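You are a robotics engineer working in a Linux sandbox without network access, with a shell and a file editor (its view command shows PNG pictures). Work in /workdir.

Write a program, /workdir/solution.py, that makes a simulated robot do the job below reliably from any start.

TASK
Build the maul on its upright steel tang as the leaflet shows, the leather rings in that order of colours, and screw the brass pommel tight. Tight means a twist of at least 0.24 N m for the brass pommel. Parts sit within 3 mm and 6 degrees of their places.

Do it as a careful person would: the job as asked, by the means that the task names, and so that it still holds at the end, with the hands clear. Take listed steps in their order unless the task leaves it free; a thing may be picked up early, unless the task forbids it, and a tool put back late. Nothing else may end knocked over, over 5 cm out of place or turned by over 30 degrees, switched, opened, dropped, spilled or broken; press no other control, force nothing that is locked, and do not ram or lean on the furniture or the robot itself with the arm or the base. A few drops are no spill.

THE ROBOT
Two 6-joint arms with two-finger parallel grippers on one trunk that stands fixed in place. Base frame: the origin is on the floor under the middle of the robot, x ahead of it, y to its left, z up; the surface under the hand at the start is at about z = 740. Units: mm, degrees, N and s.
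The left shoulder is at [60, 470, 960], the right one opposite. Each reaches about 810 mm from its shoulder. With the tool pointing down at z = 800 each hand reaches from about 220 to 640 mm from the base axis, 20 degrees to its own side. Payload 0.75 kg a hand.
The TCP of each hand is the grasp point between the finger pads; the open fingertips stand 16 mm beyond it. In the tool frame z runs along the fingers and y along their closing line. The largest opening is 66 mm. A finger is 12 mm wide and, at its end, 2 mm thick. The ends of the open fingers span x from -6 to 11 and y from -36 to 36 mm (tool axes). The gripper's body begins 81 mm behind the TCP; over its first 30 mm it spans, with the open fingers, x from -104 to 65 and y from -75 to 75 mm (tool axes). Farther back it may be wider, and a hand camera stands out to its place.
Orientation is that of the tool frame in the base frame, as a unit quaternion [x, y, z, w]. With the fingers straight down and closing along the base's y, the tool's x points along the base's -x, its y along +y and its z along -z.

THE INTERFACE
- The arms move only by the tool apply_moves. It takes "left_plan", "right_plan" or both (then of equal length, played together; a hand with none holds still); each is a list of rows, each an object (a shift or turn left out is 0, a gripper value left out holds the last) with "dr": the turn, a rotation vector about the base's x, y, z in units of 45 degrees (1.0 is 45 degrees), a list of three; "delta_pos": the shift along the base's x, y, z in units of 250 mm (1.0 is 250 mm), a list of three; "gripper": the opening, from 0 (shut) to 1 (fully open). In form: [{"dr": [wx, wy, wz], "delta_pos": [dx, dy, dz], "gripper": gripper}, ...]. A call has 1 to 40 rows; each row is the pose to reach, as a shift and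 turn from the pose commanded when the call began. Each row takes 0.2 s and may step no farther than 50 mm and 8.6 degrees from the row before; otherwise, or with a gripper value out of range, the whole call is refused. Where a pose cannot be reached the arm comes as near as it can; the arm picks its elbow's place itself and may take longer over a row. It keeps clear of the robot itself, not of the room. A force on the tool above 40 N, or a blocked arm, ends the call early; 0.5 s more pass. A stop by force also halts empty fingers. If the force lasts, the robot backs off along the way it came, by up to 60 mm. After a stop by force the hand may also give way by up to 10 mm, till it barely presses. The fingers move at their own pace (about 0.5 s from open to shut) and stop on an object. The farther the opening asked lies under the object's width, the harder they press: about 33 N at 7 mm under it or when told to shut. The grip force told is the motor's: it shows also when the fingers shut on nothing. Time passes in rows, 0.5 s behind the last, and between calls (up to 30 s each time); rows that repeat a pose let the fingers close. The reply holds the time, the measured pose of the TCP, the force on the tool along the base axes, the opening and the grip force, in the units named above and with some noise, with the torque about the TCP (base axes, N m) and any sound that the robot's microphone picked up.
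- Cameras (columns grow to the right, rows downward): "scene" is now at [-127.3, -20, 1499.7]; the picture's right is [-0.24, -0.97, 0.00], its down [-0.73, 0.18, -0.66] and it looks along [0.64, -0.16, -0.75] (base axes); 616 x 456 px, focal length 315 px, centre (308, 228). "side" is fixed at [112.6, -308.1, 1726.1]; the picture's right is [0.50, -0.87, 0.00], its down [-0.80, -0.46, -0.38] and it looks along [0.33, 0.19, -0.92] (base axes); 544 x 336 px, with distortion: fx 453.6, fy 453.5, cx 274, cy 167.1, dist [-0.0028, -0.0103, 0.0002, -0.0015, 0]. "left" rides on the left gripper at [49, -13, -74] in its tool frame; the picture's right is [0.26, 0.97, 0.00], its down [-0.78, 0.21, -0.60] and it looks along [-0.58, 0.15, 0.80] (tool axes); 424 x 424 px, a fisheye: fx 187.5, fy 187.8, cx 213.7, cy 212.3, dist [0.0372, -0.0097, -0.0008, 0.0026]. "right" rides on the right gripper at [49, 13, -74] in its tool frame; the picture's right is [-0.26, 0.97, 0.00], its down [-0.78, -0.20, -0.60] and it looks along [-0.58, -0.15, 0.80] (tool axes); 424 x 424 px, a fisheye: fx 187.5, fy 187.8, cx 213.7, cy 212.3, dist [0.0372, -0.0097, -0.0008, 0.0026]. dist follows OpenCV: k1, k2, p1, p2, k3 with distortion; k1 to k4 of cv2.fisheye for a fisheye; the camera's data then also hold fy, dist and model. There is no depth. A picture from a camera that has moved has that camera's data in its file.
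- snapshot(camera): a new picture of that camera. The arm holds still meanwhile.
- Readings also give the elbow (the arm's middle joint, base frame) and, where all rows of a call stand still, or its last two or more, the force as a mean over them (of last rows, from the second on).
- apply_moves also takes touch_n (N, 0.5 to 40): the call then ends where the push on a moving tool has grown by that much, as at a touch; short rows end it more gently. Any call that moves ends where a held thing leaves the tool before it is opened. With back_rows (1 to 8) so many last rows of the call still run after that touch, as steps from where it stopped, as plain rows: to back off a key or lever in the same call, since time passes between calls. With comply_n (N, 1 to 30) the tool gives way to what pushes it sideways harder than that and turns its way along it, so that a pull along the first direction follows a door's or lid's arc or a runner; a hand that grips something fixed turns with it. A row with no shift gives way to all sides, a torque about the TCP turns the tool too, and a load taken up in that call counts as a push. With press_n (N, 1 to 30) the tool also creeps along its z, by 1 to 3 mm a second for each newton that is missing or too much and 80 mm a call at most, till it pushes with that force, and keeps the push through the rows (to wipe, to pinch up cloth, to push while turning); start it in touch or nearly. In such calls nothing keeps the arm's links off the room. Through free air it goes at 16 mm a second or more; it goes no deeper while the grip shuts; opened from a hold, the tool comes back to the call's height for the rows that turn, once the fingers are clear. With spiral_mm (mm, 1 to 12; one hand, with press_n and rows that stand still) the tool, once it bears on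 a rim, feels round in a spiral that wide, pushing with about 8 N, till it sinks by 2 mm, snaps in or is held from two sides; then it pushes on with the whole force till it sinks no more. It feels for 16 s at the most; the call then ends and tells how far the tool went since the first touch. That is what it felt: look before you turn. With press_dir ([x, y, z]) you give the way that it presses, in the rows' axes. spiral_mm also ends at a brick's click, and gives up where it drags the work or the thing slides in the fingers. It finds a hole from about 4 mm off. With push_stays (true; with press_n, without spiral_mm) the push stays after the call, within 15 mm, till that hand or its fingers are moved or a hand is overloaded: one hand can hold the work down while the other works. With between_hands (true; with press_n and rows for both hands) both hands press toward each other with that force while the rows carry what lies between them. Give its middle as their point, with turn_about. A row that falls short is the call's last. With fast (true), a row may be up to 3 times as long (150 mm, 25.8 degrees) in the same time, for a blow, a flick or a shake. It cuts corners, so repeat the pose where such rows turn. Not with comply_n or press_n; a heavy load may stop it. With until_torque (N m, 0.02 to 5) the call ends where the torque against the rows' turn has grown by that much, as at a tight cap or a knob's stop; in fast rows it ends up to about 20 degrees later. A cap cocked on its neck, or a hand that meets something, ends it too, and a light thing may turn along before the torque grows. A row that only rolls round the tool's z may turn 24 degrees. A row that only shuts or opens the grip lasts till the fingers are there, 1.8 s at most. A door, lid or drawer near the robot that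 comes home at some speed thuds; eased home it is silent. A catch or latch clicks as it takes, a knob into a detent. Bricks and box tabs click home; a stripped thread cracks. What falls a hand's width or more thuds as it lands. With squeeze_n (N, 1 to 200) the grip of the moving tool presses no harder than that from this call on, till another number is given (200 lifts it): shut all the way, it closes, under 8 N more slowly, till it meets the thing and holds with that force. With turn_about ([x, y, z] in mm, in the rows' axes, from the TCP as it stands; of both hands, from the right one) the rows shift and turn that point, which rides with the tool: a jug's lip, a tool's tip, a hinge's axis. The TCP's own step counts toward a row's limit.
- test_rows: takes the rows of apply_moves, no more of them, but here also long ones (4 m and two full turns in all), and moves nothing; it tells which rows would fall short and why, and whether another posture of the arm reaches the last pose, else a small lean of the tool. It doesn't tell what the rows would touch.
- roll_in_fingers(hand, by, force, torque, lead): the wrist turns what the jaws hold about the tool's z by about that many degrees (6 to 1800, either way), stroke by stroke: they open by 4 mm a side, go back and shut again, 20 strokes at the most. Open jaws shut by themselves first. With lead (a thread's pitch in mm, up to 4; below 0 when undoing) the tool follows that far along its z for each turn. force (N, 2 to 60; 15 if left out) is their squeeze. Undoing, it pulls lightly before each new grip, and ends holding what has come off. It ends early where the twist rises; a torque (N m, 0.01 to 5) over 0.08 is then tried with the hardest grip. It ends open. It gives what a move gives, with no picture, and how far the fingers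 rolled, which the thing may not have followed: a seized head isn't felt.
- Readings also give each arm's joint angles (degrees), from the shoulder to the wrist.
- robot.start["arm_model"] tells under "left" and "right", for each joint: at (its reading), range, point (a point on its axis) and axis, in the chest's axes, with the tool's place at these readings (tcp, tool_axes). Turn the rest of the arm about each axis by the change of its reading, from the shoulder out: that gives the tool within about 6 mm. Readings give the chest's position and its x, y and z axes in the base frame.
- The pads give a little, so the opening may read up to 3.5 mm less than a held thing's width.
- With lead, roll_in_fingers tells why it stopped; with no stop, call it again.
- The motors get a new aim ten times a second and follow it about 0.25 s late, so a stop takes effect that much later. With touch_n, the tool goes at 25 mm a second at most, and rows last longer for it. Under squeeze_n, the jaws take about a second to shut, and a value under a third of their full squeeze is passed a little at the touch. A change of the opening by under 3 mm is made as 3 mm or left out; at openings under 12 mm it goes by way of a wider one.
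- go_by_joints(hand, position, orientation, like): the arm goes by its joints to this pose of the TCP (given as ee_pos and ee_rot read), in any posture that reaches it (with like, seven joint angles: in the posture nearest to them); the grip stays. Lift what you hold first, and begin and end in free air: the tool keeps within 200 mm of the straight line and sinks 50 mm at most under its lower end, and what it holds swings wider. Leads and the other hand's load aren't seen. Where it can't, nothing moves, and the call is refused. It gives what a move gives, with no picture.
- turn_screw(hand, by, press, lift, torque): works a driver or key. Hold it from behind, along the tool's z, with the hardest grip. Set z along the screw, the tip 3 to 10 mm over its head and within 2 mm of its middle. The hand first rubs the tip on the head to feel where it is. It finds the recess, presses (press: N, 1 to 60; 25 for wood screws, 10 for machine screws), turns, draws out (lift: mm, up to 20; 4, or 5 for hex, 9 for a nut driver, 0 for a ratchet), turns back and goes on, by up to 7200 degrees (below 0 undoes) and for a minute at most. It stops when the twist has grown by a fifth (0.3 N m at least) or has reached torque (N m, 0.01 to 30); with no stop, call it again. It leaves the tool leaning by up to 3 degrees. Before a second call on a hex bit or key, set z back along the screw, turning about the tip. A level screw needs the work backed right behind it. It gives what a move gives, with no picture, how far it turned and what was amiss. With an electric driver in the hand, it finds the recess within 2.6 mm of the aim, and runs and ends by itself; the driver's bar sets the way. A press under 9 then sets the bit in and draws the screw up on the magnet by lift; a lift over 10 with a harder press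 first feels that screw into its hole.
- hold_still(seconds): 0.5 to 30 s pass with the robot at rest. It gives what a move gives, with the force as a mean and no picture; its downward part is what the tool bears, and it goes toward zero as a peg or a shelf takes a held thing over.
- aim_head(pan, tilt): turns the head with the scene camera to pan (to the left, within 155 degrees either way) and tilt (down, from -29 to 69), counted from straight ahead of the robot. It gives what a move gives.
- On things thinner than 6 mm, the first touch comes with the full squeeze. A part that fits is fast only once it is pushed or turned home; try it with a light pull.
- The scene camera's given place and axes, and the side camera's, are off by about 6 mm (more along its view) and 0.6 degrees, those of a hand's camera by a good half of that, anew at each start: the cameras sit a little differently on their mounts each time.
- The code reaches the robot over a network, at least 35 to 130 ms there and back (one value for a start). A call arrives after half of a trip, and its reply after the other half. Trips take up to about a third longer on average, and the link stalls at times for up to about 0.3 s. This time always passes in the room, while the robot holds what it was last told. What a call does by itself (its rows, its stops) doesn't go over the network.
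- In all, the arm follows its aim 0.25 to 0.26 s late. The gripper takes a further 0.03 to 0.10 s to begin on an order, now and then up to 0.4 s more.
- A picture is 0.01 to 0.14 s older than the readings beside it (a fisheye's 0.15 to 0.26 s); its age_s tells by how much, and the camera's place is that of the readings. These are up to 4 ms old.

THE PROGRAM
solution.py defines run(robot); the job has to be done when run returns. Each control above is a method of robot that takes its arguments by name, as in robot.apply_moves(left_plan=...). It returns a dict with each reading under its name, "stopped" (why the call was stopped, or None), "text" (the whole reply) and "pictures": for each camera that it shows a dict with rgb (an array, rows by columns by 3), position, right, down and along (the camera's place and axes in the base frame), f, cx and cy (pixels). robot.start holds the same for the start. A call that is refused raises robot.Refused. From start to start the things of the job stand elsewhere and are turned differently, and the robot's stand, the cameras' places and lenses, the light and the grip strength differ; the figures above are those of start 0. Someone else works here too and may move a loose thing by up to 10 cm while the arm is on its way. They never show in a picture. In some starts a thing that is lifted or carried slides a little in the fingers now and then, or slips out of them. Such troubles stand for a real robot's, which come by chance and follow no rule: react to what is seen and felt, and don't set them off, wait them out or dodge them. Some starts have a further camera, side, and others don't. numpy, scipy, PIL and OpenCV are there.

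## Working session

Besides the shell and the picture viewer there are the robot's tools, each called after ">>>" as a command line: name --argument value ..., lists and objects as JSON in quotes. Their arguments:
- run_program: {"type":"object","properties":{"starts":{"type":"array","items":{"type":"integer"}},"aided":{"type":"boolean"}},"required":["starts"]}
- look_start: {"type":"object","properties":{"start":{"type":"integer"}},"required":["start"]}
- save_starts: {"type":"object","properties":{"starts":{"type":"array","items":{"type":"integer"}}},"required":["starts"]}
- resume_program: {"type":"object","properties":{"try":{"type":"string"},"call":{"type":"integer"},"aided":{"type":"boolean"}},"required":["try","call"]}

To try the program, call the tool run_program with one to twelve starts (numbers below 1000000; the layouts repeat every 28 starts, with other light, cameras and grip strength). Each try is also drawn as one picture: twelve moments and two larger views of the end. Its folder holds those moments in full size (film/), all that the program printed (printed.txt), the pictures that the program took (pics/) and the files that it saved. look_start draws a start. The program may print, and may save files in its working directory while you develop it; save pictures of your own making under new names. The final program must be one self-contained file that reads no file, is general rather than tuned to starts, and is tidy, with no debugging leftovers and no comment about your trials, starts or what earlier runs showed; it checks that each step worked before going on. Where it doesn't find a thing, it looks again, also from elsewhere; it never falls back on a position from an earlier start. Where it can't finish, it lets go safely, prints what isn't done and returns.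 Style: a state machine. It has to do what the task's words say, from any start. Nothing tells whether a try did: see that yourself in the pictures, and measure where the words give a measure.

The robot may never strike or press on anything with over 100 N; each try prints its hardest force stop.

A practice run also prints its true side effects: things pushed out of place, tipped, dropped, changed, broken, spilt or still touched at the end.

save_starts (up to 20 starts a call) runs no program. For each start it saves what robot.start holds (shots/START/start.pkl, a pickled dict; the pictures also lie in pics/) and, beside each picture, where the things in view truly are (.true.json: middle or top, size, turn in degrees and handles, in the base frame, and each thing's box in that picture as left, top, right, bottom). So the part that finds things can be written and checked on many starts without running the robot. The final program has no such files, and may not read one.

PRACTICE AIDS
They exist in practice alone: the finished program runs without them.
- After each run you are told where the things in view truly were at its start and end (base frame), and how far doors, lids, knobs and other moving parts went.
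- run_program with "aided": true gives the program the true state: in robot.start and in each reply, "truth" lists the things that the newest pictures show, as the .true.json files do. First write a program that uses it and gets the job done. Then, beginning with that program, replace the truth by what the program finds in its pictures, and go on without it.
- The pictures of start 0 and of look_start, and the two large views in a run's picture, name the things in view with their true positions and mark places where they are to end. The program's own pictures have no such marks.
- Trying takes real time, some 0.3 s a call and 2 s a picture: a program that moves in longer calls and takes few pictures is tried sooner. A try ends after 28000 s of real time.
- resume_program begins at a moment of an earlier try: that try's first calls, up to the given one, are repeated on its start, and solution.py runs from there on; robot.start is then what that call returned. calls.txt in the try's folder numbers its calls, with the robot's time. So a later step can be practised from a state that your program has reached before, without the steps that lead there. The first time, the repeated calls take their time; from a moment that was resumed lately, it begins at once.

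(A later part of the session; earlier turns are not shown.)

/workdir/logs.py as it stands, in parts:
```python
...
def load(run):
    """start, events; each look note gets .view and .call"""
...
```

```bash
cd /workdir; cat src/e_bench.py; cat src/dev.py; cat /tmp/h.py
```

```text
# ---------------------------------------------------------------- the workplace

class Bench:
    """What is known of the workplace, and both arms in it."""

    def __init__(self, robot):
        self.robot = robot
        self.arms = [Arm(robot, side) for side in ("left", "right")]
        self.card = None
        self.loose, self.stack = [], []
        self.random = np.random.default_rng(0)

    @property
    def fixed(self):
        return [TANG, BLOCK] + self.stack

    @property
    def seat(self):
        """The height on which the next part comes to rest."""
        return SEAT_Z + sum(part.kind.height for part in self.stack)

    def other(self, arm):
        return self.arms[arm is self.arms[0]]

    def clearance(self, balls, things):
        """How far each ball stays from the table, the board, the leaflet and some things."""
        centres, radii = balls
        z = centres[..., 2:]
        mat = np.concatenate([np.maximum(centres[..., :2] - MAT_HIGH, MAT_LOW - centres[..., :2]), z - MAT_Z], -1)
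        distances = [z[..., 0] - TABLE_Z, card_distance(self.card, centres) - 3, box_distance(mat),
                     box_distance(np.abs(centres) - [BLOCK_HALF, BLOCK_HALF, BLOCK_Z])]
        return np.min(distances + [thing.distance(centres) for thing in things], 0) - radii

    def route(self, arm, goal, margin=25.0):
        """A clear path of the joints to the goal, through up to two postures on the way."""
        other = self.other(arm)
        others, sizes = other.balls(other.q)

        def survey(q):
            centres, radii = arm.balls(q)
            apart = (length(centres[..., None, :] - others) - sizes).min(-1) - radii - 15
            return centres, np.minimum(apart, self.clearance((centres, radii), self.fixed + self.loose))

        ends, gaps = survey(np.array([arm.q, goal]))
        share = np.linspace(0, 1, 21)[1:, None]
        for stops, spread in ((0, 0), (1, 8), (2, 8), (1, 20), (2, 20), (2, 20), (2, 35), (2, 35)):
            count = 40 if stops else 1
            postures = [np.tile(arm.q, (count, 1))]
            for k in range(stops):
                along = self.random.uniform(k / stops, (k + 1) / stops, (count, 1))
                aside = self.random.normal(size=(count, 6)) * [1, 1, 1, 0.5, 1, 0] - [0, 1.2, 0.3, 0, 0, 0]
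                postures.append(np.clip(arm.q + (goal - arm.q) * along + spread * aside, JOINT_LOW, JOINT_HIGH))
            postures.append(np.tile(goal, (count, 1)))
            paths = np.concatenate([a[:, None] + (b - a)[:, None] * share
                                    for a, b in zip(postures, postures[1:])], 1)
            centres, clearance = survey(paths)
            needed = np.min([gap - 2 + 0.2 * length(centres - end) for end, gap in zip(ends, gaps)], 0)
            clear = np.all(clearance > np.minimum(needed, margin), (1, 2))
            if clear.any():
                effort = length(np.diff(centres[:, :, 0], axis=1)).sum(1)
                return paths[np.argmin(np.where(clear, effort, np.inf))]
        raise Trouble("there is no clear way for the %s arm" % arm.side)

    def park(self, arm):
        if np.abs(arm.q - arm.rest).max() > 5:
            arm.follow(self.route(arm, arm.rest))

    def travel(self, arm, pose):
        """Parks the other arm and takes this one round all obstacles to a pose."""
        self.park(self.other(arm))
        arm.correction = np.zeros(6)
        arm.follow(self.route(arm, arm.joints(pose)))

    def snapshot(self, camera):
        return View(self.robot.snapshot(camera=camera)["pictures"][camera])

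    def look(self, arm):
        """A registered picture from the hand, which also corrects where the hand is believed to be."""
        view = self.snapshot(arm.side)
        view.pose = arm.mount
        for hull in finger_points(FINGER_HULL, arm.opening):
            view.hide(hull, 3 if arm.mount_known else 14)
        hand = arm.model.pose(arm.q)
        twist, information = register(view, hand, arm.mount, arm.model.doubt(arm.q))
        hand = twisted(hand, twist)
        if information.any() and not arm.held:
            arm.model.learn(arm.q, hand, information)
        arm.correction = twist_to(hand, arm.model.pose(arm.q))
        return view

    def review(self, views):
        held = [arm.load for arm in self.arms if arm.held]
        self.loose = review(views, self.loose, self.fixed + held, self.card)

    def look_at_load(self, arm):
        """Looks how the held part sits in the fingers, in case it has slid."""
        view = self.look(arm)
        seen = fit_held(view, arm.gripped.moved(arm.pose), arm.pose[:3, 1])
        if seen:
            arm.held = seen.moved(inverse(arm.pose))
        return view


# ---------------------------------------------------------------- planning

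HOVER, TANG_HOVER = 45.0, 22.0
BODY_MIDDLE, BODY_HALF = np.array([-19.5, 0, -131]), np.array([84.5, 75, 50])


@dataclass
class Grasp:
    """A way to take a part; from a direct one it can go on the tang without being laid down."""
    arm: Arm
    part: Part
    pose: np.ndarray
    direct: bool
    merit: float


@dataclass
class Strokes:
    """A way to turn the pommel: how the arm holds it, and the yaws at which a stroke begins and ends."""
    arm: Arm
    held: Part
    first: float
    last: float

    @property
    def middle(self):
        return (self.first + self.last) / 2


def opening_for(kind):
    return min(2 * kind.radius + 14, FULL_OPENING)


def in_hand(kind, tilt):
    """A part in the tool's frame, gripped with the fingers leaning by tilt against its axis."""
    axis = attitude(0, tilt)[2]
    crossing, above_middle = ([3, 0, 2], 19) if kind is HEAD else ([3.5, 0, 12], 8.5 - kind.height / 2)
    return Part(kind, crossing - above_middle * axis, axis)


def upright(held, places, yaws):
    """Poses of the tool that hold a part upright with its middle at given places."""
    ahead = unit(np.cross(Y, held.axis))
    matrix = about(Z, yaws) @ np.array([ahead, np.cross(held.axis, ahead), held.axis])
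    return pose_of(matrix, places - rotate(matrix, held.centre))


def raised(pose, height):
    """A pose lifted along the pads, so that the fingers slide past what is between them."""
    closing = pose[..., :3, 1]
    return shifted(pose, height * unit(Z - closing * closing[..., 2:]))


def ease(bench, arm, poses, kind, things):
    """How well the arm takes each series of poses with its fingers open round a part; below 0, not at all."""
    q = arm.joints(poses)
    merit = np.minimum(joint_room(q).min(-1), 15)
    merit[np.abs(np.diff(q, axis=-2)).max((-1, -2)) > 40] = -1
    reached = merit > 0
    if reached.any():
        gaps = bench.clearance(arm.balls(q[reached], opening_for(kind)), things).min(-2)
        fingers, body = gaps[:, :FINGERS].min(-1) + 2, gaps[:, FINGERS:].min(-1) - 5
        merit[reached] = np.where((fingers > 0) & (body > 0),
                                  merit[reached] + 2 * np.minimum(fingers, 6) + 0.5 * np.minimum(body, 12), -1)
    return merit


def plan_threading(bench, arm, held):
    """The yaw at which the arm best slides a held part down the tang and its merit, or None."""
    lowest = bench.seat + held.kind.height / 2
    shank = held.centre + np.outer(np.linspace(0, TANG_TOP - lowest, 30), held.axis)
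    if box_distance(np.abs(shank - BODY_MIDDLE) - BODY_HALF).min() < TANG_RADIUS + 2:
        return None
    aside = np.arange(-80, 81, 8)
    places = np.outer(np.linspace(lowest, TANG_TOP + TANG_HOVER + held.kind.height / 2, 4), Z)
    merits = ease(bench, arm, upright(held, places, arm.bearing + aside[:, None]), held.kind, bench.loose)
    best = np.argmax(np.where(merits > 0, merits - 0.02 * np.abs(aside), -9))
    return (arm.bearing + aside[best], merits[best]) if merits[best] > 0 else None


def plan_grasp(bench, arm, part, near=None):
    """The arm's best grasp of a part, or None; grasps turned like the pose near are preferred."""
    kind, grasps = part.kind, []
    others = bench.fixed + [other for other in bench.loose if other is not part]
    for axis in [part.axis] if kind is POMMEL else [axis for axis in (part.axis, -part.axis) if axis[2] > -0.5]:
        frame = pose_of(about(unit(np.cross(Z, axis)), angle_between(Z, axis)), part.centre)
        for tilt in range(10, 75, 5):
            held = in_hand(kind, tilt)
            poses = frame @ upright(held, np.zeros(3), np.arange(-180, 180, 6))
            poses = poses[np.abs(poses[:, 2, 1]) < 0.35]
            merits = ease(bench, arm, np.stack([raised(poses, h) for h in (0, 20, HOVER)], 1), kind, others)
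            poses, merits = poses[merits > 0], merits[merits > 0]
            if len(poses):
                threading = plan_threading(bench, arm, held)
                merits += (threading[1] if threading else -5) - 0.25 * abs(tilt - 35) - 25 * np.abs(poses[:, 2, 1])
                merits -= 0.02 * np.abs(arm.joints(poses)[:, [3, 5]]).sum(1)
                if near is not None:
                    merits -= 0.5 * length(twist_to(poses, near)[:, :3])
                grasps.append(Grasp(arm, part, poses[merits.argmax()], bool(threading), merits.max()))
    return max(grasps, key=lambda grasp: grasp.merit, default=None)


def plan_laying(bench, arm):
    """The pose in which the arm lets go of its part on a free spot, from which it can go on the tang."""
    held, kind = arm.held, arm.held.kind
    builder = min(bench.arms, key=lambda one: length(one.base[:2]))
    spots = grid(range(-160, 100, 20), range(-340, 341, 20), [MAT_Z + kind.height / 2])
    gaps = bench.clearance((spots + 10 * Z, kind.radius), []) + kind.radius
    free = np.min([part.distance(spots) for part in bench.loose + [BLOCK]], 0) - kind.radius
    costs = (np.abs(length((spots - builder.base)[:, :2]) - 500) + 0.3 * length(spots - arm.load.centre)
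             - 3 * np.minimum(free, 45))
    spots = spots[np.argsort(costs)][((free > 20) & (gaps > 10) & on_mat(spots, kind.radius + 12))[np.argsort(costs)]]
    for lean in (0, 12, -12, 24, -24):
        tipped = Part(kind, held.centre, about(Y, lean) @ held.axis)
        rise = kind.radius * np.sin(np.radians(abs(lean))) * Z
        poses = upright(tipped, (spots + rise)[:, None], np.arange(-180, 180, 15))
        merits = ease(bench, arm, np.stack([raised(poses, h) for h in (0, HOVER)], -3), kind,
                      bench.fixed + bench.loose)
        for k in np.flatnonzero(merits.max(1) > 18)[:12]:
            grasp = plan_grasp(bench, builder, Part(kind, spots[k], Z))
            if grasp and grasp.direct:
                return poses[k, merits[k].argmax()]
    raise Trouble("there is no spot to lay the %s on" % kind.name)


def plan_strokes(bench, place):
    """The way in which the pommel can be turned farthest in one go."""
    plans = []
    for arm in bench.arms:
        yaws = arm.bearing + np.arange(-120, 121, 3)
        for tilt in range(0, 70, 5):
            held = in_hand(POMMEL, tilt)
            poses = upright(held, place + np.outer([-7, 3], Z), yaws[:, None])
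            fine = np.r_[False, ease(bench, arm, poses, POMMEL, []) > 17, False]
            runs = np.flatnonzero(fine[1:] != fine[:-1]).reshape(-1, 2)
            plans += [Strokes(arm, held, yaws[end - 1], yaws[first]) for first, end in runs if end - first > 12]
    if not plans:
        raise Trouble("no arm can turn the pommel")
    return max(plans, key=lambda plan: plan.first - plan.last)


def plan_vantages(bench, point, tilts):
    """Up to three arms with poses in which their cameras show a point large, each from another side."""
    options, chosen = [], []
    for arm in bench.arms:
        matrices = attitude(*grid(range(-180, 180, 15), tilts).T)
        poses = pose_of(matrices, point - 75 * matrices[..., 2])
        q = arm.joints(poses)
        gaps = bench.clearance(arm.balls(q), bench.fixed + bench.loose).min(-1)
        options += [(np.abs(q[k] - arm.q).max(), arm, poses[k])
                    for k in np.flatnonzero((joint_room(q) > 5) & (gaps > 15))]
    for _, arm, pose in sorted(options, key=lambda option: option[0]):
        if all(angle_between(pose[:3, 1], other[:3, 1]) > 40 for _, other in chosen):
            chosen.append((arm, pose))
    return chosen[:3]


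# ================= development harness =================
import pickle, time, traceback, sys
np.set_printoptions(precision=1, suppress=True, linewidth=220)
LOG = []; TRACE = []; P = None; CAP = [1500]
def note(tag, **kw): LOG.append(('note', tag, kw))
def say(*a): TRACE.append(' '.join(('%.2f' % x if isinstance(x, (float, np.floating)) else str(x)) for x in a))
class Proxy:
    def __init__(s, robot):
        s._r = robot; s.start = robot.start; s.Refused = robot.Refused; s.truth = robot.start.get('truth'); s.n = 0; s.t = 0; s.last = None
        s.tang = s.truth and np.array([t['centre'] for t in s.truth if t['name'] == 'maul tang'][0]) * [1, 1, 0]
    def __getattr__(s, name):
        def call(**kw):
            if s.t > CAP[0]: raise SystemError('time cap')
            r = getattr(s._r, name)(**kw); s.n += 1
            if r.get('truth'): s.truth = r['truth']
            small = {k: v for k, v in r.items() if k != 'pictures'}
            small['pictures'] = {c: {k: (cv2.imencode('.png', v)[1] if k == 'rgb' else v) for k, v in p.items()} for c, p in (r.get('pictures') or {}).items()}
            LOG.append((name, kw, small))
            if name != 'snapshot':
                s.t = r.get('time', s.t); s.last = r
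                extra = [l for l in r['text'].split('\n') if l and not l.startswith(('left', 'right', 'time', 'chest', 'head'))]
                if extra or r.get('stopped'): say('   >> call', s.n, name, r.get('stopped'), extra)
            return r
        return call
def true_near(part):
    if not P.truth: return None
    L = [t for t in P.truth if part.kind.name.split()[-1] in t['name']]
    if not L: return None
    t = min(L, key=lambda t: length(np.array(t['centre']) - P.tang - part.centre)); return np.array(t['centre']) - P.tang, t['tilt'], t['yaw']
def desc(p):
    t = true_near(p)
    return '%s %s %.0f s%.2f' % (p.kind.name, p.centre, angle_between(p.axis, Z), p.support) + (' err %s tilt %s' % (p.centre - t[0], t[1]) if t else '')
def spy(cls, name, after):
    f = getattr(cls, name)
    def g(*a, **k):
        r = f(*a, **k); after(r, *a, **k); return r
    g.__name__ = name
    setattr(cls, name, g)
ME = sys.modules[__name__] if __name__ in sys.modules else None
def spy_fn(name, after):
    f = globals()[name]
    def g(*a, **k):
        r = f(*a, **k); after(r, *a, **k); return r
    globals()[name] = g
INFO = [None]
spy_fn('register', lambda r, *a: INFO.__setitem__(0, r[1]))
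spy_fn('fit_held', lambda r, v, p, c: (say('   held', r and desc(r), 'change', r and r.centre - p.centre), note('held', part=(p.kind.name, p.centre, p.axis), closing=c)))
spy_fn('fit_stacked', lambda r, v, p: (say('   stacked', desc(r)), note('stacked', part=(p.kind.name, p.centre, p.axis))))
def wrench(a): return '%s %s' % (np.array(P.last[a.side + '_force']), P.last[a.side + '_wrist_torque'])
def pommel_truth(): return [(np.array(t['centre']) - P.tang, t['tilt'], t['yaw']) for t in P.truth or [] if 'pommel' in t['name']]
def _follow(r, s, path, step=30, free=True, **k):
    goal = twisted(s.model.pose(path[-1]), s.correction)
    note('follow', side=s.side, goal=path[-1], aim=s.aim.copy(), q=s.q.copy(), held=s.held and s.held.kind.name, free=free)
    if not free and not s.held and s.opening < 40: say('     stroke', r, 'yaw', int(yaw_of(s.pose)), 'off', twist_to(s.pose, goal), wrench(s), 'w', s.opening, pommel_truth())
    if not free and s.held: say('     c', s.load.centre - s.held.kind.height / 2 * Z, 'off', twist_to(s.pose, goal)[3:], np.array(P.last[s.side + '_force']))
spy(Arm, 'follow', _follow)
spy(Arm, 'place_camera', lambda r, s, v: say('   mount', s.side, s.mount_known, s.mount[:3, 3]))
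spy(Bench, 'look', lambda v, s, arm: (note('look', side=arm.side, q=arm.q.copy(), pose=v.pose.copy(), mount=arm.mount.copy(), info=INFO[0], corr=arm.correction.copy(), opening=arm.opening, held=arm.held and arm.held.kind.name), INFO[0].any() or say('   unregistered', P.n)))
def _review(r, views, parts, fixed, card):
    for p in r:
        if not p.among(parts): say('   +', desc(p))
    for p in parts:
        if not p.among(r): say('   -', desc(p))
spy_fn('review', _review)
def _state(name):
    f = getattr(Job, name)
    def g(s):
        say('%s [call %d, %.0f s]' % (name, P.n, P.t), *((s.arm.side, desc(s.grasp.part), 'direct' if s.grasp.direct else 'relay', 'merit', s.grasp.merit, 'yaw', int(yaw_of(s.grasp.pose)), 'tilt', int(angle_between(s.grasp.pose[:3, 2], -Z))) if name in ('approach', 'pick') else ()))
        note('state', name=name)
        try: r = f(s)
        except Exception as e: say('   !!', repr(e)); raise
        if name == 'locate': note('scene', pose=s.scene.pose, card=s.bench.card)
        if name == 'tighten': say('   twists', np.round(s.twists[-3:], 2).tolist(), 'z', s.pommel.centre[2])
        if name == 'pick': say('   width', s.arm.opening, 'held', s.arm.held.centre)
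        return r
    g.__name__ = name; setattr(Job, name, g)
for _n in 'make_room locate calibrate read_leaflet search choose approach pick lay_down thread lower inspect reach_pommel run_down tighten check_pommel recover finish'.split(): _state(_n)
_run = run
def run(robot):
    global P
    P = Proxy(robot); t = time.process_time(); del LOG[:], TRACE[:]
    try: _run(P)
    except SystemError: print('time cap')
    except Exception: print(traceback.format_exc()[-900:])
    finally:
        print('calls', P.n, 'time %.0f cpu %.0f' % (P.t, time.process_time() - t))
        pickle.dump((robot.start, LOG), open('log.pkl', 'wb')); open('trace.txt', 'w').write('\n'.join(TRACE) + '\n')
import sys; sys.path.insert(0,'/workdir')
from logs import *
st,ev=load(sys.argv[1]); a,b=map(int,sys.argv[2:4])
for t,n,k in ev:
    if a<=n<=b:
        if t=='state': print(k['name'])
        if t=='apply_moves': r=k; rows=len(k['args'].get('left_plan') or k['args'].get('right_plan')); txt=k['text']
        if t=='follow': print(' ',n,k['side'][0],rows,'goal',k['goal'],'q-goal',k['q']-k['goal'],'aim-q',k['aim']-k['q'],np.array(r[k['side']+'_force']))
```

```bash
cd /workdir; export OMP_NUM_THREADS=1 OPENBLAS_NUM_THREADS=1; python /tmp/h.py 014_start50 200 257 | cut -c1-220
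```

```text
  200 r 3 goal [37.1 21.7 85.4 -0.4 38.4 -2.4] q-goal [-0.2 -0.1  0.2  0.4 -0.1 -0.5] aim-q [ 0.1 -0.4 -0.2  0.2 -0.4 -0.3] [ 1.3 -0.3  2.7]
lower
  201 r 8 goal [37.1 25.4 90.1  0.1 30.  -3. ] q-goal [-0.  -0.1  0.1  0.2 -0.  -0.2] aim-q [-0.  -0.4 -0.1  0.4 -0.4 -0.6] [1.2 1.2 1.8]
  202 r 6 goal [37.1 26.5 91.   0.2 28.  -3.1] q-goal [ 0.  -0.1 -0.1  0.   0.  -0. ] aim-q [-0.  -0.4  0.1  0.6 -0.5 -0.4] [-0.2  0.5  4.1]
  204 r 6 goal [37.  16.7 96.3  0.2 32.4 -3.2] q-goal [-0.2 -0.2  0.2  0.6 -0.3 -0.7] aim-q [-0.4 -1.7 -0.2 -0.   0.1  0.3] [ 6.   3.9 -0.3]
inspect
choose
approach
  207 l 22 goal [ 10.  -27.  110.9   0.   86.2   0. ] q-goal [ 61.4 -32.1   4.5 -47.6  22.8  55.1] aim-q [-240.9   96.9  -16.1  151.8 -108.2 -182.9] [-4.6  1.7 -1.6]
  208 r 15 goal [ 56.8  49.4  66.  -17.5  31.3  26.2] q-goal [-0.1 -0.2  0.2  0.6 -0.1 -0.7] aim-q [ 0.1 -0.4 -1.2 -0.  -0.4  0.2] [-4.3 -7.3  2.2]
pick
  210 r 5 goal [ 56.8  52.6  66.1 -18.9  28.2  27.8] q-goal [-0.   0.  -0.2  0.   0.2  0.1] aim-q [ 0.1 -0.5 -1.  -0.  -0.6  0.1] [-3.5 -6.7  2.3]
  212 r 4 goal [ 56.8  53.6  66.1 -19.6  27.3  28.5] q-goal [-0.1  0.1  0.2 -0.  -0.4  0.2] aim-q [ 0.2 -0.6 -0.3  0.  -0.2 -0.1] [ 0.4 -1.3  1.9]
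  213 r 2 goal [ 56.8  54.2  66.  -19.9  26.9  28.9] q-goal [-0.   0.1 -0.1  0.4  0.1 -0.2] aim-q [ 0.2 -0.6 -1.  -0.4 -0.4  0.2] [-3.4 -7.4  2. ]
  215 r 6 goal [ 56.8  49.4  66.1 -17.3  31.4  25.9] q-goal [ 0.   0.1 -0.3  0.5  0.3 -0.5] aim-q [-0.4 -2.4 -0.5 -0.5 -0.4  0.1] [ 1.8  2.7 -3.4]
thread
  216 l 26 goal [ 10.  -27.  110.9   0.   86.2   0. ] q-goal [ 62.1 -32.3   4.6 -47.9  23.1  55.6] aim-q [-280.1  121.2  -19.2  179.3 -120.2 -214.9] [-4.3  1.  -1.8]
  217 r 15 goal [36.9 20.  82.2  0.4 42.7 -2.8] q-goal [-0.1 -0.6  0.3 -0.7 -0.4  0.7] aim-q [-0.2 -1.6 -0.6  0.4 -0.1 -0.6] [6.7 4.4 0.3]
  218 r 3 goal [36.9 20.4 83.2  0.4 41.3 -2.9] q-goal [ 0.1  0.3 -0.  -0.3 -0.6  0.2] aim-q [ 0.2 -0.3 -0.5  0.5  0.1 -0.8] [-0.3 -1.   1.6]
  220 r 2 goal [37.  20.5 84.3  0.4 39.9 -2.8] q-goal [ 0.1  0.1 -0.   0.1  0.2 -0.2] aim-q [ 0.2 -1.7 -0.5  0.4 -0.2 -0.5] [ 6.6  4.8 -0.3]
  222 r 2 goal [36.9 20.8 84.7  0.7 39.4 -3. ] q-goal [ 0.1  0.1 -0.1  0.1 -0.1 -0.2] aim-q [-0.4 -0.4 -0.4  0.3  0.1 -0.4] [-0.6  0.8  1.4]
  223 r 2 goal [36.9 20.8 84.7  0.7 39.4 -3. ] q-goal [-0.1 -0.   0.2  0.3 -0.1 -0.3] aim-q [-0.3 -1.7 -0.6  0.   0.1  0.1] [6.5 4.8 0.4]
  224 r 5 goal [36.9 21.2 85.6  0.8 38.  -3.1] q-goal [ 0.   0.1 -0.4 -0.2  0.3  0. ] aim-q [ 0.2 -0.5 -0.2  0.3 -0.3  0. ] [ 0.5 -0.8  2. ]
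  225 r 4 goal [36.9 21.5 86.2  0.8 37.2 -3.1] q-goal [ 0.1  0.2 -0.8 -0.2  0.8  0. ] aim-q [ 0.1 -0.6  0.2  0.5 -0.8 -0.5] [-0.5  1.1  1.8]
lower
  226 r 7 goal [36.9 24.3 89.9  1.4 30.7 -3.9] q-goal [-0.   0.3 -0.5  0.1  0.5 -0.3] aim-q [-0.3 -0.7 -0.   0.2 -0.4 -0.2] [1.6 0.8 2.7]
  227 r 6 goal [36.9 25.3 90.9  1.6 28.7 -4.1] q-goal [-0.   0.1 -0.5 -0.1  0.5  0.3] aim-q [ 0.2 -0.5 -0.   0.4 -0.4 -0.2] [ 0.9 -1.   3.3]
  229 r 6 goal [36.7 15.7 95.8  1.8 33.5 -3.7] q-goal [ 0.1  0.1 -0.3  0.1  0.  -0.1] aim-q [-0.4 -1.7 -0.3  0.   0.1  0.1] [ 5.5  3.9 -1.3]
inspect
choose
approach
  232 l 24 goal [ 10.  -27.  110.9   0.   86.2   0. ] q-goal [ 84.4 -34.1   3.9 -52.9  37.1  66.7] aim-q [-340.4  146.7  -21.3  207.8 -145.3 -253.3] [-0.2  1.1 -4.3]
  233 r 26 goal [  21.3   40.8   83.2   32.8   73.5 -125.9] q-goal [-0.1 -0.1 -0.   0.2 -0.2 -0.2] aim-q [-0.3 -0.3 -1.1  0.1  0.5 -0.3] [-6.  -1.1  2.2]
pick
  235 r 5 goal [  21.4   44.3   83.3   33.7   70.4 -128.1] q-goal [-0.1  0.1 -0.3 -0.3  0.5  0.2] aim-q [ 0.3 -0.4 -0.6  0.4 -0.1 -0.4] [-2.8 -0.5  1.8]
  237 r 4 goal [  21.4   45.5   83.1   33.8   69.8 -128.8] q-goal [-0.  -0.  -0.   0.  -0.2 -0.2] aim-q [ 0.3 -0.4 -0.5  0.3  0.2 -0.2] [-0.6 -1.   2.2]
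  238 r 2 goal [  21.4   46.2   83.    34.    69.3 -129.1] q-goal [-0.  -0.   0.1  0.1 -0.   0.1] aim-q [ 0.3 -0.4 -1.   0.2  0.2 -0.3] [-4.8 -1.5  2.8]
  240 r 6 goal [  21.4   40.9   83.1   32.9   73.6 -126. ] q-goal [ 0.1  0.5 -0.7 -0.   0.5  0.1] aim-q [-0.3 -2.2 -0.5  0.  -0.   0.1] [-1.5  0.4 -3.4]
thread
  241 l 22 goal [ 10.  -27.  110.9   0.   86.2   0. ] q-goal [ 78.6 -33.9   3.6 -52.   33.8  63.4] aim-q [-416.   179.7  -24.9  255.6 -176.5 -311.5] [-0.8 -1.9  2.7]
  242 r 30 goal [36.9 20.1 82.2  0.4 42.5 -2.8] q-goal [ 0.3 -0.1  0.6  0.  -0.2  0.5] aim-q [-0.  -0.4 -1.3  0.2 -0.  -0.3] [-4.3 -3.7 -1.1]
  243 r 2 goal [36.9 20.4 83.3  0.4 41.1 -2.9] q-goal [-0.1  0.  -0.2 -0.1 -0.1  0.1] aim-q [-0.5 -0.4 -0.5  0.3  0.1 -0.8] [ 0.2 -0.2  2.4]
  245 r 2 goal [37.1 20.4 84.6  0.  39.3 -2.6] q-goal [-0.3  0.1 -0.3  0.1  0.3 -0.3] aim-q [ 0.3 -0.9 -0.2 -0.1 -0.2 -0. ] [1.5 0.5 1.3]
  247 r 2 goal [37.1 20.5 85.4  0.1 38.1 -2.7] q-goal [-0.   0.   0.  -0.2 -0.1 -0.1] aim-q [ 0.2 -0.4 -0.4  0.1 -0.1 -0. ] [ 1.2 -0.4  2.1]
  248 r 2 goal [37.1 20.5 85.4  0.1 38.1 -2.7] q-goal [-0.   0.   0.1  0.1 -0.  -0.1] aim-q [ 0.2 -1.8 -1.1  0.1 -0.   0. ] [ 0.7  0.5 -3.3]
  249 r 5 goal [37.1 21.  86.3  0.1 36.8 -2.8] q-goal [-0.   0.3 -0.5  0.   0.7  0. ] aim-q [ 0.3 -0.7  0.1  0.  -0.8 -0. ] [ 1.3 -1.9  1.6]
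  250 r 3 goal [37.1 21.3 86.8  0.1 35.9 -2.8] q-goal [ 0.   0.1 -0.5 -0.1  0.8  0.3] aim-q [ 0.2 -0.5  0.2  0.2 -0.8 -0.8] [1.6 1.1 1.9]
lower
  251 r 5 goal [37.1 23.1 89.5  0.2 31.4 -2.8] q-goal [ 0.   0.3 -0.7 -0.3  0.8  0.3] aim-q [ 0.2 -0.7  0.4  0.5 -0.9 -0.9] [ 1.3 -1.5  2.6]
  252 r 6 goal [37.1 24.1 90.6  0.3 29.3 -2.9] q-goal [-0.1  0.2 -0.6  0.4  0.6 -0.8] aim-q [-0.2 -0.6  0.3 -0.2 -0.7  0.2] [0.1 0.6 3.8]
  254 r 6 goal [37.  14.6 95.6 -0.3 33.8 -3. ] q-goal [-0.1 -0.1 -0.2  0.1 -0.1 -0.4] aim-q [-0.3 -1.9 -0.1 -0.   0.1 -0.2] [ 5.1  5.2 -0.5]
inspect
choose
approach
  257 l 27 goal [ 10.  -27.  110.9   0.   86.2   0. ] q-goal [-119.   -31.3    7.3   54.5   34.1  -84. ] aim-q [-285.9  208.2  -31.8  188.4 -203.1 -212. ] [-2.  -0.1 -3.2]
```

```bash
cd /workdir; export OMP_NUM_THREADS=1 OPENBLAS_NUM_THREADS=1; python /tmp/h.py 014_start50 0 207 | grep -E '^ +[0-9]+ l' | cut -c1-220; cat logs.py
```

```text
  1 l 5 goal [-51.   12.4  70.    0.   98.9 -50.8] q-goal [-0.   0.  -0.8 -0.   0.4  0.1] aim-q [ 0.  -0.   0.1  0.  -0.3 -0.1] [-3.4  5.4 -4.2]
  2 l 19 goal [ 10.  -27.  110.9   0.   86.2   0. ] q-goal [ 0.4 -0.  -1.1 -1.   0.7  0.4] aim-q [-0.2 -0.7  1.3  1.1 -0.9 -0.3] [ 4.1 -0.4  2.8]
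  9 l 22 goal [-54.7  21.8  65.8   2.8  88.3 -34.3] q-goal [-0.   0.6 -0.1  0.2  0.4  0.1] aim-q [-0.2 -0.7 -0.6 -0.1 -0.2 -0.3] [-4.   6.8 -3. ]
  11 l 9 goal [-57.   36.1  38.1   4.2  90.4  -5.3] q-goal [ 0.2 -0.7  1.4 -0.2 -0.5 -0.6] aim-q [-0.3 -0.  -2.   0.1  0.3  0.6] [-6.4 10.  -4. ]
  13 l 8 goal [-43.9  20.8  77.7  -0.2  71.5  18.3] q-goal [-0.4  0.4 -0.6  0.2 -0.1  0. ] aim-q [ 0.4 -1.9 -0.3 -0.4  0.   0.6] [ 5.4 -6.8  1.2]
  15 l 16 goal [-58.5  14.1  99.8  12.4  60.6 -61.3] q-goal [ 0.1  0.1 -0.5 -0.1  0.2  0.3] aim-q [-0.3 -1.8  0.3  0.1 -0.2 -0.3] [ 3.6 -5.5 -0.2]
  17 l 12 goal [-70.6  21.6  95.7  42.2  34.6 -61.4] q-goal [-0.2  0.2 -0.4  0.1  0.4 -0.3] aim-q [-0.1 -0.5 -0.8 -0.1 -0.6  0. ] [-0.8  5.9  1.4]
  19 l 7 goal [-66.4  27.9  72.1  43.1  43.3 -55.5] q-goal [-0.  -0.1  0.5  0.2 -0.1  0.2] aim-q [ 0.5 -0.5 -1.4 -0.3 -0.1  0.5] [-2.9  8.2 -1. ]
  21 l 8 goal [-52.6  33.7  66.7  43.4  34.4 -50.6] q-goal [ 0.3  0.1 -0.4 -0.6 -0.3  0.7] aim-q [ 0.3 -0.6 -1.   0.4 -0.3 -0.2] [-4.   6.2 -0.8]
  23 l 30 goal [ 10.  -27.  110.9   0.   86.2   0. ] q-goal [-0.2 -0.5  0.3 -0.  -0.1 -0.5] aim-q [ 0.5 -0.8  0.  -0.1  0.1  0.4] [ 4.3 -1.1  2.2]
  153 l 32 goal [-11.5  46.7  83.2 -55.9  72.4 128. ] q-goal [ 0.1  0.   0.   0.3 -0.4 -0.2] aim-q [-0.3 -0.4 -1.  -0.4  0.3  0.5] [-6.8  1.5  3.3]
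  155 l 5 goal [-11.4  50.7  82.4 -56.6  70.7 131. ] q-goal [-0.  -0.  -0.1  0.1  0.5 -0.1] aim-q [ 0.2 -0.4 -0.8 -0.5 -0.2  0.6] [-6.5  1.4  2.6]
  157 l 4 goal [-11.4  51.9  82.1 -56.9  70.3 131.7] q-goal [ 0.  -0.1  0.2 -0.  -0.1  0.2] aim-q [-0.2 -0.3 -1.  -0.5  0.1  0.4] [-5.4  1.6  2.5]
  158 l 2 goal [-11.4  52.6  81.8 -57.1  70.1 132.1] q-goal [ 0.  -0.   0.1 -0.   0.   0.1] aim-q [-0.2 -0.3 -1.  -0.5 -0.   0.4] [-6.2  1.5  3.2]
  160 l 6 goal [-11.5  46.7  83.4 -55.9  72.4 128.1] q-goal [-0.   0.3  0.1  0.1 -0.1  0.3] aim-q [-0.2 -2.  -0.1 -0.1  0.3 -0.4] [ 7.4 -1.2 -4.4]
  161 l 24 goal [-53.8  56.2  28.5   3.5  39.8  -0.1] q-goal [ 0.   0.4 -0.6 -0.2  0.3 -0.1] aim-q [-0.3 -0.9 -0.7  0.  -0.5 -0.3] [-8.3 11.6 -2.3]
  162 l 2 goal [-53.8  55.8  30.7   3.5  37.9  -0.2] q-goal [-0.   0.3 -0.3  0.1  0.4 -0.2] aim-q [-0.2 -2.9  0.6 -0.1 -1.   0.7] [ 10.3 -13.4   0.5]
  164 l 6 goal [-54.   51.4  42.8   5.8  25.5  -1.5] q-goal [ 0.1 -0.4  0.9 -0.2 -0.5  0.3] aim-q [-0.3 -2.4 -0.3  0.1 -0.3 -0.5] [ 7.9 -8.9 -0.8]
  166 l 2 goal [-54.   51.6  43.4   5.3  24.6  -1.3] q-goal [-0.2 -0.1  0.1  0.9 -0.1 -1.2] aim-q [-0.1 -0.5 -1.5 -1.2 -0.3  0.7] [-7.8 11.1  0.2]
  167 l 2 goal [-54.   51.6  43.4   5.3  24.6  -1.3] q-goal [-0.  -0.1  0.2 -0.4 -0.1 -0.1] aim-q [ 0.6 -0.4 -1.7 -0.7  0.1  1.2] [-7.4  9.2 -0.8]
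  168 l 2 goal [-54.   51.6  43.4   5.3  24.6  -1.3] q-goal [ 0.1  0.2 -0.5 -0.1 -0.1  0.8] aim-q [ 0.4 -0.6 -1.2  0.2  0.2  0.3] [-2.4  2.2  1.8]
  169 l 2 goal [-54.   51.6  43.4   5.3  24.6  -1.3] q-goal [ 0.1  0.2 -0.1  0.4  0.5  0.1] aim-q [-0.3 -2.6 -0.  -0.2 -0.3 -0.1] [ 5.9 -7.6 -2.1]
  170 l 2 goal [-54.   51.6  43.4   5.3  24.6  -1.3] q-goal [ 0.1 -0.1  0.1 -1.2  0.   0.3] aim-q [-0.3 -2.6 -0.1  0.2 -0.4 -0.3] [ 3.7 -5.6 -2.1]
  171 l 5 goal [-54.   51.9  44.4   5.4  23.3  -1.4] q-goal [-0.   0.2 -0.4  0.3  0.2 -0.4] aim-q [-0.2 -0.8  0.3  0.  -0.7  0.3] [ 0.8 -1.4  2.6]
  172 l 3 goal [-54.   52.1  45.    5.5  22.5  -1.5] q-goal [-0.   0.1 -0.3  0.5  0.3  0.2] aim-q [ 0.4 -2.6  0.2 -0.7 -0.7  0.4] [  7.5 -12.3  -1.2]
  173 l 10 goal [-53.9  56.   49.8   6.6  13.8  -2.7] q-goal [-0.   0.4 -0.5  1.3  0.4 -0.8] aim-q [ 0.5 -0.9  0.4 -1.  -0.8  0.7] [-0.8  0.4  2.2]
  174 l 5 goal [-53.9  57.1  50.2   7.1  12.3  -3.2] q-goal [ 0.1  0.  -0.1 -0.7 -0.1  1. ] aim-q [ 0.3 -0.6  0.   0.6 -0.4 -0.4] [-0.1 -2.7  3.5]
  176 l 6 goal [-53.8  53.   46.8   5.9  20.1  -1.4] q-goal [-0.1 -0.2  0.1  0.8  0.1 -0.4] aim-q [-0.2 -2.4 -1.4 -1.  -0.1  1. ] [ 1.9 -0.4 -3. ]
  180 l 17 goal [ 10.  -27.  110.9   0.   86.2   0. ] q-goal [144.2 -35.1   6.2 -64.7  77.2  98.4] aim-q [-143.8   34.8   -7.4   65.   -77.2  -97.8] [-0.6 -0.6 -4.5]
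  191 l 35 goal [ 10.  -27.  110.9   0.   86.2   0. ] q-goal [ 62.2 -31.6   4.2 -47.8  23.4  55.6] aim-q [-190.2   65.5  -11.6  107.8  -90.  -138.7] [-4.2  1.7  0. ]
  207 l 22 goal [ 10.  -27.  110.9   0.   86.2   0. ] q-goal [ 61.4 -32.1   4.5 -47.6  22.8  55.1] aim-q [-240.9   96.9  -16.1  151.8 -108.2 -182.9] [-4.6  1.7 -1.6]
import pickle,cv2,numpy as np
from lib import *
from PIL import Image
np.set_printoptions(precision=1,suppress=True,linewidth=220)
def load(run):
    """start, events; each look note gets .view and .call"""
    st,L=pickle.load(open(f'/workdir/runs/{run}/log.pkl','rb')); n=0; ev=[]; last=None; truth=st.get('truth')
    for a,t,k in L:
        if a!='note':
            n+=1
            if k['pictures']: last=k
            ev.append((a,n,dict(args=t,**k)))
        else:
            k=dict(k)
            if t in('look','scene'): k['pic']=list(last['pictures'].values())[0]; k['truth']=last.get('truth')
            ev.append((t,n,k))
    return st,ev
def view(k):
    p=dict(k['pic']); p['rgb']=cv2.imdecode(p['rgb'],1); v=View(p)
    if 'mount' in k:
        v.pose=k['mount']
        for hull in finger_points(FINGER_HULL,k['opening']): v.hide(hull,3)
    v.pose=k['pose']; return v
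def upright(v,target,half=50,px=200,img=None):
    """perspective crop around a point, z up"""
    d=unit(target-v.eye); r=unit(np.cross(d,Z)); u=np.cross(r,d); a,b=np.meshgrid(np.linspace(-half,half,px),np.linspace(half,-half,px))
    return v.sample(v.project((target+a[...,None]*r+b[...,None]*u).reshape(-1,3)).reshape(px,px,2),img).astype(np.uint8).copy()
def sheet(ims,cols,out='/workdir/v/a.png'):
    h=max(i.shape[0] for i in ims); w=max(i.shape[1] for i in ims); W=np.zeros((-(-len(ims)//cols)*h,cols*w,3),np.uint8)
    for i,im in enumerate(ims): W[i//cols*h:i//cols*h+im.shape[0],i%cols*w:i%cols*w+im.shape[1]]=im
    Image.fromarray(W).save(out)
KINDS={k.name:k for k in [HEAD,COLLAR,POMMEL,*RINGS.values()]}
def tang_of(st): return np.array([t['centre'] for t in st['truth'] if t['name']=='maul tang'][0])*[1,1,0]
def true_of(k,tang,part):
    L=[t for t in k['truth'] if part.kind.name.split()[-1] in t['name']]
    t=min(L,key=lambda t:length(np.array(t['centre'])-tang-part.centre)); return np.array(t['centre'])-tang,t['tilt']
def helds(run,tag='held'):
    st,ev=load(run); tang=tang_of(st); out=[]
    for t,n,k in ev:
        if t=='look': look=k
        if t=='state': state=k['name']
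        if t==tag:
            p=Part(KINDS[k['part'][0]],*k['part'][1:]); out.append(dict(run=run,n=n,look=look,part=p,closing=k.get('closing'),true=true_of(look,tang,p),state=state,tang=tang))
    return out
def crop(v,c,half=60,zoom=4,marks=()):
    c=v.project(c[None])[0]; M=np.array([[zoom,0,(half-c[0])*zoom],[0,zoom,(half-c[1])*zoom]])
    im=cv2.warpAffine(np.clip(v.rgb,0,255).astype(np.uint8),M,(2*half*zoom,)*2,flags=cv2.INTER_CUBIC); im=(255*(im/255.)**.7).astype(np.uint8)
    for pts,col in marks:
        for p in v.project(pts): cv2.circle(im,tuple((M@np.r_[p,1]).round().astype(int).tolist()),1,col,-1)
    return im
```

```bash
cd /workdir; export OMP_NUM_THREADS=1 OPENBLAS_NUM_THREADS=1; cat > /tmp/c.py <<'E'
import sys; sys.path.insert(0,'/workdir')
from logs import *
st,ev=load(sys.argv[1]); a,b=map(int,sys.argv[2:4])
for t,n,k in ev:
    if a<=n<=b and t in('apply_moves','go_by_joints','hold_still'):
        rows=k['args'].get('left_plan') or k['args'].get('right_plan') or []
        s='left' if 'left_plan' in k['args'] or k['args'].get('hand')=='left' else 'right'
        extra=[l for l in k['text'].split('\n') if l and not l.startswith(('left', 'right', 'time', 'chest', 'head'))]
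        print(n,t,s,len(rows),'t',k['time'],'joints',k[s+'_joint angles'],k['stopped'],extra)
E
python /tmp/c.py 014_start50 170 192; grep -n "call 1[5-9][0-9]," runs/014_start50/trace.txt | head -20
```

```text
170 apply_moves left 2 t 271.8 joints [54.0, 51.7, 0.0, 43.1, -4.1, 24.8, 1.0] None []
171 apply_moves left 5 t 273.4 joints [54.0, 52.3, 0.0, 43.6, -5.5, 23.7, 1.6] None []
172 apply_moves left 3 t 274.7 joints [54.0, 52.3, 0.0, 44.4, -5.8, 23.0, 1.1] None []
173 apply_moves left 10 t 277.3 joints [53.9, 56.5, 0.0, 49.2, -7.4, 14.1, 3.0] None []
174 apply_moves left 5 t 278.9 joints [53.8, 57.3, 0.0, 49.8, -6.4, 12.4, 2.2] None []
175 apply_moves left 3 t 280.3 joints [53.8, 57.3, 0.0, 50.0, -7.6, 12.5, 3.1] None []
176 apply_moves left 6 t 282.1 joints [54.0, 52.9, 0.0, 46.4, -6.4, 20.5, 1.5] None []
178 apply_moves right 3 t 283.6 joints [-10.4, -27.9, 0.0, 111.3, 0.3, 86.1, -0.3] None []
179 apply_moves left 40 t 292.5 joints [5.4, -82.5, 0.0, 120.1, 6.0, 74.5, -0.3] None []
180 apply_moves left 17 t 294.1 joints [24.1, -64.6, 0.0, 116.8, -13.9, 80.2, 19.0] None []
181 apply_moves right 40 t 302.7 joints [55.8, 33.8, 0.0, 81.1, -5.6, 62.3, -104.4] None []
182 apply_moves right 7 t 304.6 joints [62.7, 40.3, 0.0, 78.0, -6.6, 59.5, -115.0] None []
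184 apply_moves right 4 t 306.7 joints [63.0, 42.3, 0.0, 80.2, -8.4, 54.4, -113.4] None []
186 apply_moves right 4 t 308.2 joints [63.4, 43.2, 0.0, 80.7, -9.3, 52.8, -112.3] None []
187 apply_moves right 2 t 309.2 joints [63.3, 43.7, 0.0, 80.6, -9.1, 52.4, -112.4] None []
188 apply_moves right 2 t 310.2 joints [63.3, 43.8, 0.0, 80.5, -9.1, 52.5, -112.1] None []
189 apply_moves right 3 t 311.6 joints [63.2, 44.0, 0.0, 80.1, -9.0, 52.9, -111.9] None []
190 apply_moves right 6 t 313.4 joints [63.1, 39.6, 0.0, 79.3, -8.8, 58.5, -113.4] None []
191 apply_moves left 35 t 315.1 joints [108.5, -66.2, 0.0, 114.9, -55.2, 122.1, 67.9] None []
192 apply_moves right 36 t 323.0 joints [37.0, 19.5, 0.0, 82.8, 0.1, 42.4, -2.4] None []
85:choose [call 150, 236 s]
86:approach [call 150, 236 s] left brown ring [-25.9 346.  758. ] 0 s0.95 err [ 0.1  0.  -0. ] tilt 0 direct merit 43.35 yaw -107 tilt 55
87:pick [call 154, 250 s] left brown ring [-25.6 345.4 758. ] 0 s0.97 err [ 0.4 -0.6 -0. ] tilt 0 direct merit 44.77 yaw -107 tilt 54
89:thread [call 160, 258 s]
94:lower [call 172, 275 s]
97:inspect [call 176, 282 s]
99:choose [call 177, 282 s]
100:approach [call 177, 282 s] right white ring [-196.7  102.3  754.8] 40 s0.86 err [-0.7  2.3  0.8] tilt 42 direct merit 63.52 yaw -179 tilt 5
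101:pick [call 183, 305 s] right white ring [-196.2  100.1  754.5] 42 s0.99 err [-0.2  0.1  0.5] tilt 42 direct merit 62.51 yaw 179 tilt 7
103:thread [call 190, 313 s]
```

```bash
cd /workdir; cat /tmp/plan.py | head -70; cat src/a_geom.py
```

```text
import sys,time,pickle; sys.path.insert(0,'/workdir')
from lib import *
import fake
np.set_printoptions(precision=1,suppress=True,linewidth=200)
def bench_for(n):
    f=fake.Fake(n); b=Bench(f); tang,parts=fake.truth_parts(n)
    for a in b.arms: a.model.shoulder=shifted(a.model.shoulder,-tang); a.q=a.rest.copy()
    b.card=pose_of(np.eye(3),[200,0,TABLE_Z]); b.loose=parts
    return b
if __name__=='__main__':
  for n in map(int,sys.argv[1:]):
    b=bench_for(n); t=time.process_time()
    steps=[HEAD,COLLAR]+[RINGS[c] for c in 'black brown brown white red white brown black'.split()]+[POMMEL]
    out=[]
    for k in steps:
        gs=[g for g in (plan_grasp(b,a,p) for p in b.loose if p.kind is k for a in b.arms) if g]
        if not gs: out.append(k.name[:5]+':NONE'); p=[p for p in b.loose if p.kind is k][0]
        else:
            g=max(gs,key=lambda g:g.merit); p=g.part
            s='%s:%s%d/%d'%(k.name[:3],g.arm.side[0],g.merit,angle_between(g.pose[:3,2],-Z))
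            if not g.direct:
                s+='*'
                a=g.arm; a.held=p.moved(inverse(g.pose)); a.q=a.joints(raised(g.pose,HOVER)); b.loose.remove(p)
                try: P=plan_laying(b,a); s+=str(a.held.moved(P).centre[:2].astype(int))
                except Trouble as e: s+='NOLAY'
                b.loose.append(p); a.held=None; a.q=a.rest.copy()
            out.append(s)
        b.loose.remove(p); b.stack.append(Part(k,(b.seat+k.height/2)*Z,Z))
    try:
        a,h,f,l=plan_strokes(b,np.array([0,0,958.])); st='%s tilt %d span %d (%d..%d)'%(a.side,angle_between(h.axis,-Z),f-l,f-a.bearing,l-a.bearing)
    except Trouble as e: st=str(e)
    print(n,' '.join(out),'|',st,'cpu %.0f'%(time.process_time()-t),flush=True)
"""Builds the maul on its tang in the leaflet's order and screws the pommel tight.

Places are given in the board's frame: the origin lies on the floor under the tang, x runs along
the mat's short side away from the robot, z is up. Units are mm, degrees, N and N m. A pose is a
4 x 4 matrix; a twist is a turn (rotation vector) followed by a shift, both along the board's axes.
"""
from copy import copy
from dataclasses import dataclass, replace
from itertools import chain

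import cv2
import numpy as np
from scipy.linalg import block_diag
from scipy.spatial.transform import Rotation

X, Y, Z = np.eye(3)

TABLE_Z, MAT_Z, BLOCK_Z, SEAT_Z, TANG_TOP = 740.0, 752.0, 761.0, 764.0, 953.0
MAT_LOW, MAT_HIGH = np.array([-190.0, -370.0]), np.array([120.0, 370.0])
GRID_PITCH = 50
GRID_X, GRID_Y = range(-130, 100, GRID_PITCH), range(-330, 350, GRID_PITCH)
BLOCK_HALF, TANG_RADIUS, THREAD_RADIUS, THREAD_LENGTH = 45.0, 5.0, 4.0, 16.0


@dataclass(frozen=True)
class Kind:
    """A turned part; unless it is a plain cylinder, its profile lists (radius, place along the axis)."""
    name: str
    colour: str
    radius: float
    height: float
    profile: tuple = ()


HEAD = Kind("head", "white", 27.0, 70.0, ((25, -35), (27.2, -32.8), (27.2, 32.8), (25, 35)))
COLLAR = Kind("collar", "brass", 21.5, 10.0)
POMMEL = Kind("pommel", "brass", 17.5, 22.0, ((16.1, -11), (17.5, -6), (17.5, 2), (15.4, 7.5), (7, 10)))
RINGS = {colour: Kind(colour + " ring", colour, 15.8, 12.0)
         for colour in ("black", "brown", "red", "white", "blue", "green")}
HOLE_RADIUS = 5.45


@dataclass(eq=False)
class Part:
    kind: Kind
    centre: np.ndarray
    axis: np.ndarray
    support: float = 1.0

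    @property
    def bottom(self):
        return self.centre[2] - self.kind.height / 2

    @property
    def threaded(self):
        return length(self.centre[:2]) < 8 and self.centre[2] < TANG_TOP

    def among(self, parts, within=15.0):
        """The nearest part of this kind in a list, if one is that near."""
        near = [part for part in parts if part.kind is self.kind and length(part.centre - self.centre) < within]
        return min(near, key=lambda part: length(part.centre - self.centre), default=None)

    def moved(self, pose):
        return Part(self.kind, carry(pose, self.centre), pose[:3, :3] @ self.axis, self.support)

    def circle(self, radius, along, count):
        spoke = unit(np.cross(self.axis, [0.3, 0.9, 0.1]))
        return (self.centre + along * self.axis
                + radius * about(self.axis, np.arange(count) * 360 / count) @ spoke)

    def surface(self, count=48):
        """Points whose hull is the part."""
        kind = self.kind
        profile = kind.profile or [(kind.radius, end * kind.height / 2) for end in (-1, 1)]
        return np.concatenate([self.circle(radius, along, count) for radius, along in profile])

    def distance(self, points):
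        along = (points - self.centre) @ self.axis
        sideways = length(points - self.centre - along[..., None] * self.axis)
        return box_distance(np.stack([sideways - self.kind.radius,
                                      np.abs(along) - self.kind.height / 2], -1))


TANG = Part(Kind("tang", "steel", TANG_RADIUS, TANG_TOP - MAT_Z), (TANG_TOP + MAT_Z) / 2 * Z, Z)
BLOCK = Part(Kind("block", "wood", BLOCK_HALF, SEAT_Z - MAT_Z), (SEAT_Z + MAT_Z) / 2 * Z, Z)


class Trouble(Exception):
    """A step did not work out."""


# ---------------------------------------------------------------- geometry

def length(v):
    return np.linalg.norm(v, axis=-1)


def unit(v):
    v = np.asarray(v, float)
    return v / np.maximum(length(v), 1e-9)[..., None]


def angle_between(a, b):
    return np.degrees(np.arccos(np.clip(np.sum(unit(a) * unit(b), -1), -1, 1)))


def box_distance(excess):
    """Signed distance to a box, from how far a point lies beyond each pair of its faces."""
    return length(np.maximum(excess, 0)) + np.minimum(excess.max(-1), 0)


def heading(angle):
    a = np.radians(angle)
    return np.stack([np.cos(a), np.sin(a), 0 * a], -1)


def grid(*axes):
    return np.stack(np.meshgrid(*axes, indexing="ij"), -1).reshape(-1, len(axes)).astype(float)


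def turn(vector):
    """Rotation matrices from rotation vectors."""
    vector = np.array(vector, float)
    matrices = Rotation.from_rotvec(vector.reshape(-1, 3), degrees=True).as_matrix()
    return matrices.reshape(vector.shape[:-1] + (3, 3))


def turn_vector(matrix):
    vectors = Rotation.from_matrix(np.array(matrix).reshape(-1, 3, 3)).as_rotvec(degrees=True)
    return vectors.reshape(matrix.shape[:-2] + (3,))


def about(axis, angle):
    return turn(np.multiply.outer(angle, axis))


def rotate(matrix, vector):
    return (matrix @ np.asarray(vector, float)[..., None])[..., 0]


def pose_of(matrix, place):
    pose = np.zeros(np.broadcast_shapes(np.shape(matrix)[:-2], np.shape(place)[:-1]) + (4, 4))
    pose[..., :3, :3], pose[..., :3, 3], pose[..., 3, 3] = matrix, place, 1
    return pose


def carry(pose, points):
    return rotate(pose[..., :3, :3], points) + pose[..., :3, 3]


def inverse(pose):
    back = np.swapaxes(pose[..., :3, :3], -1, -2)
    return pose_of(back, -rotate(back, pose[..., :3, 3]))


def twisted(pose, twist):
    twist = np.asarray(twist, float)
    return pose_of(turn(twist[..., :3]) @ pose[..., :3, :3], pose[..., :3, 3] + twist[..., 3:])


def shifted(pose, shift):
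    return pose_of(pose[..., :3, :3], pose[..., :3, 3] + shift)


def twist_to(goal, pose):
    """The twist that takes pose to goal."""
    matrix = goal[..., :3, :3] @ np.swapaxes(pose[..., :3, :3], -1, -2)
    return np.concatenate([turn_vector(matrix), goal[..., :3, 3] - pose[..., :3, 3]], -1)


def attitude(yaw, tilt):
    """Fingers closing level and leaning by tilt from straight down toward yaw, camera below."""
    return about(Z, yaw) @ about(Y, 180 - np.asarray(tilt, float))


def yaw_of(pose, near=0.0):
    """The yaw of a tool's attitude, within half a turn of near."""
    yaw = np.degrees(np.arctan2(-pose[0, 1], pose[1, 1]))
    return near + (yaw - near + 180) % 360 - 180


def slopes(function, x, step=0.01):
    """Value and Jacobian of a function that takes a stack of arguments."""
    values = function(x + np.vstack([np.zeros(len(x)), step * np.eye(len(x))]))
    return values[0], np.moveaxis(values[1:] - values[0], 0, -1) / step
```

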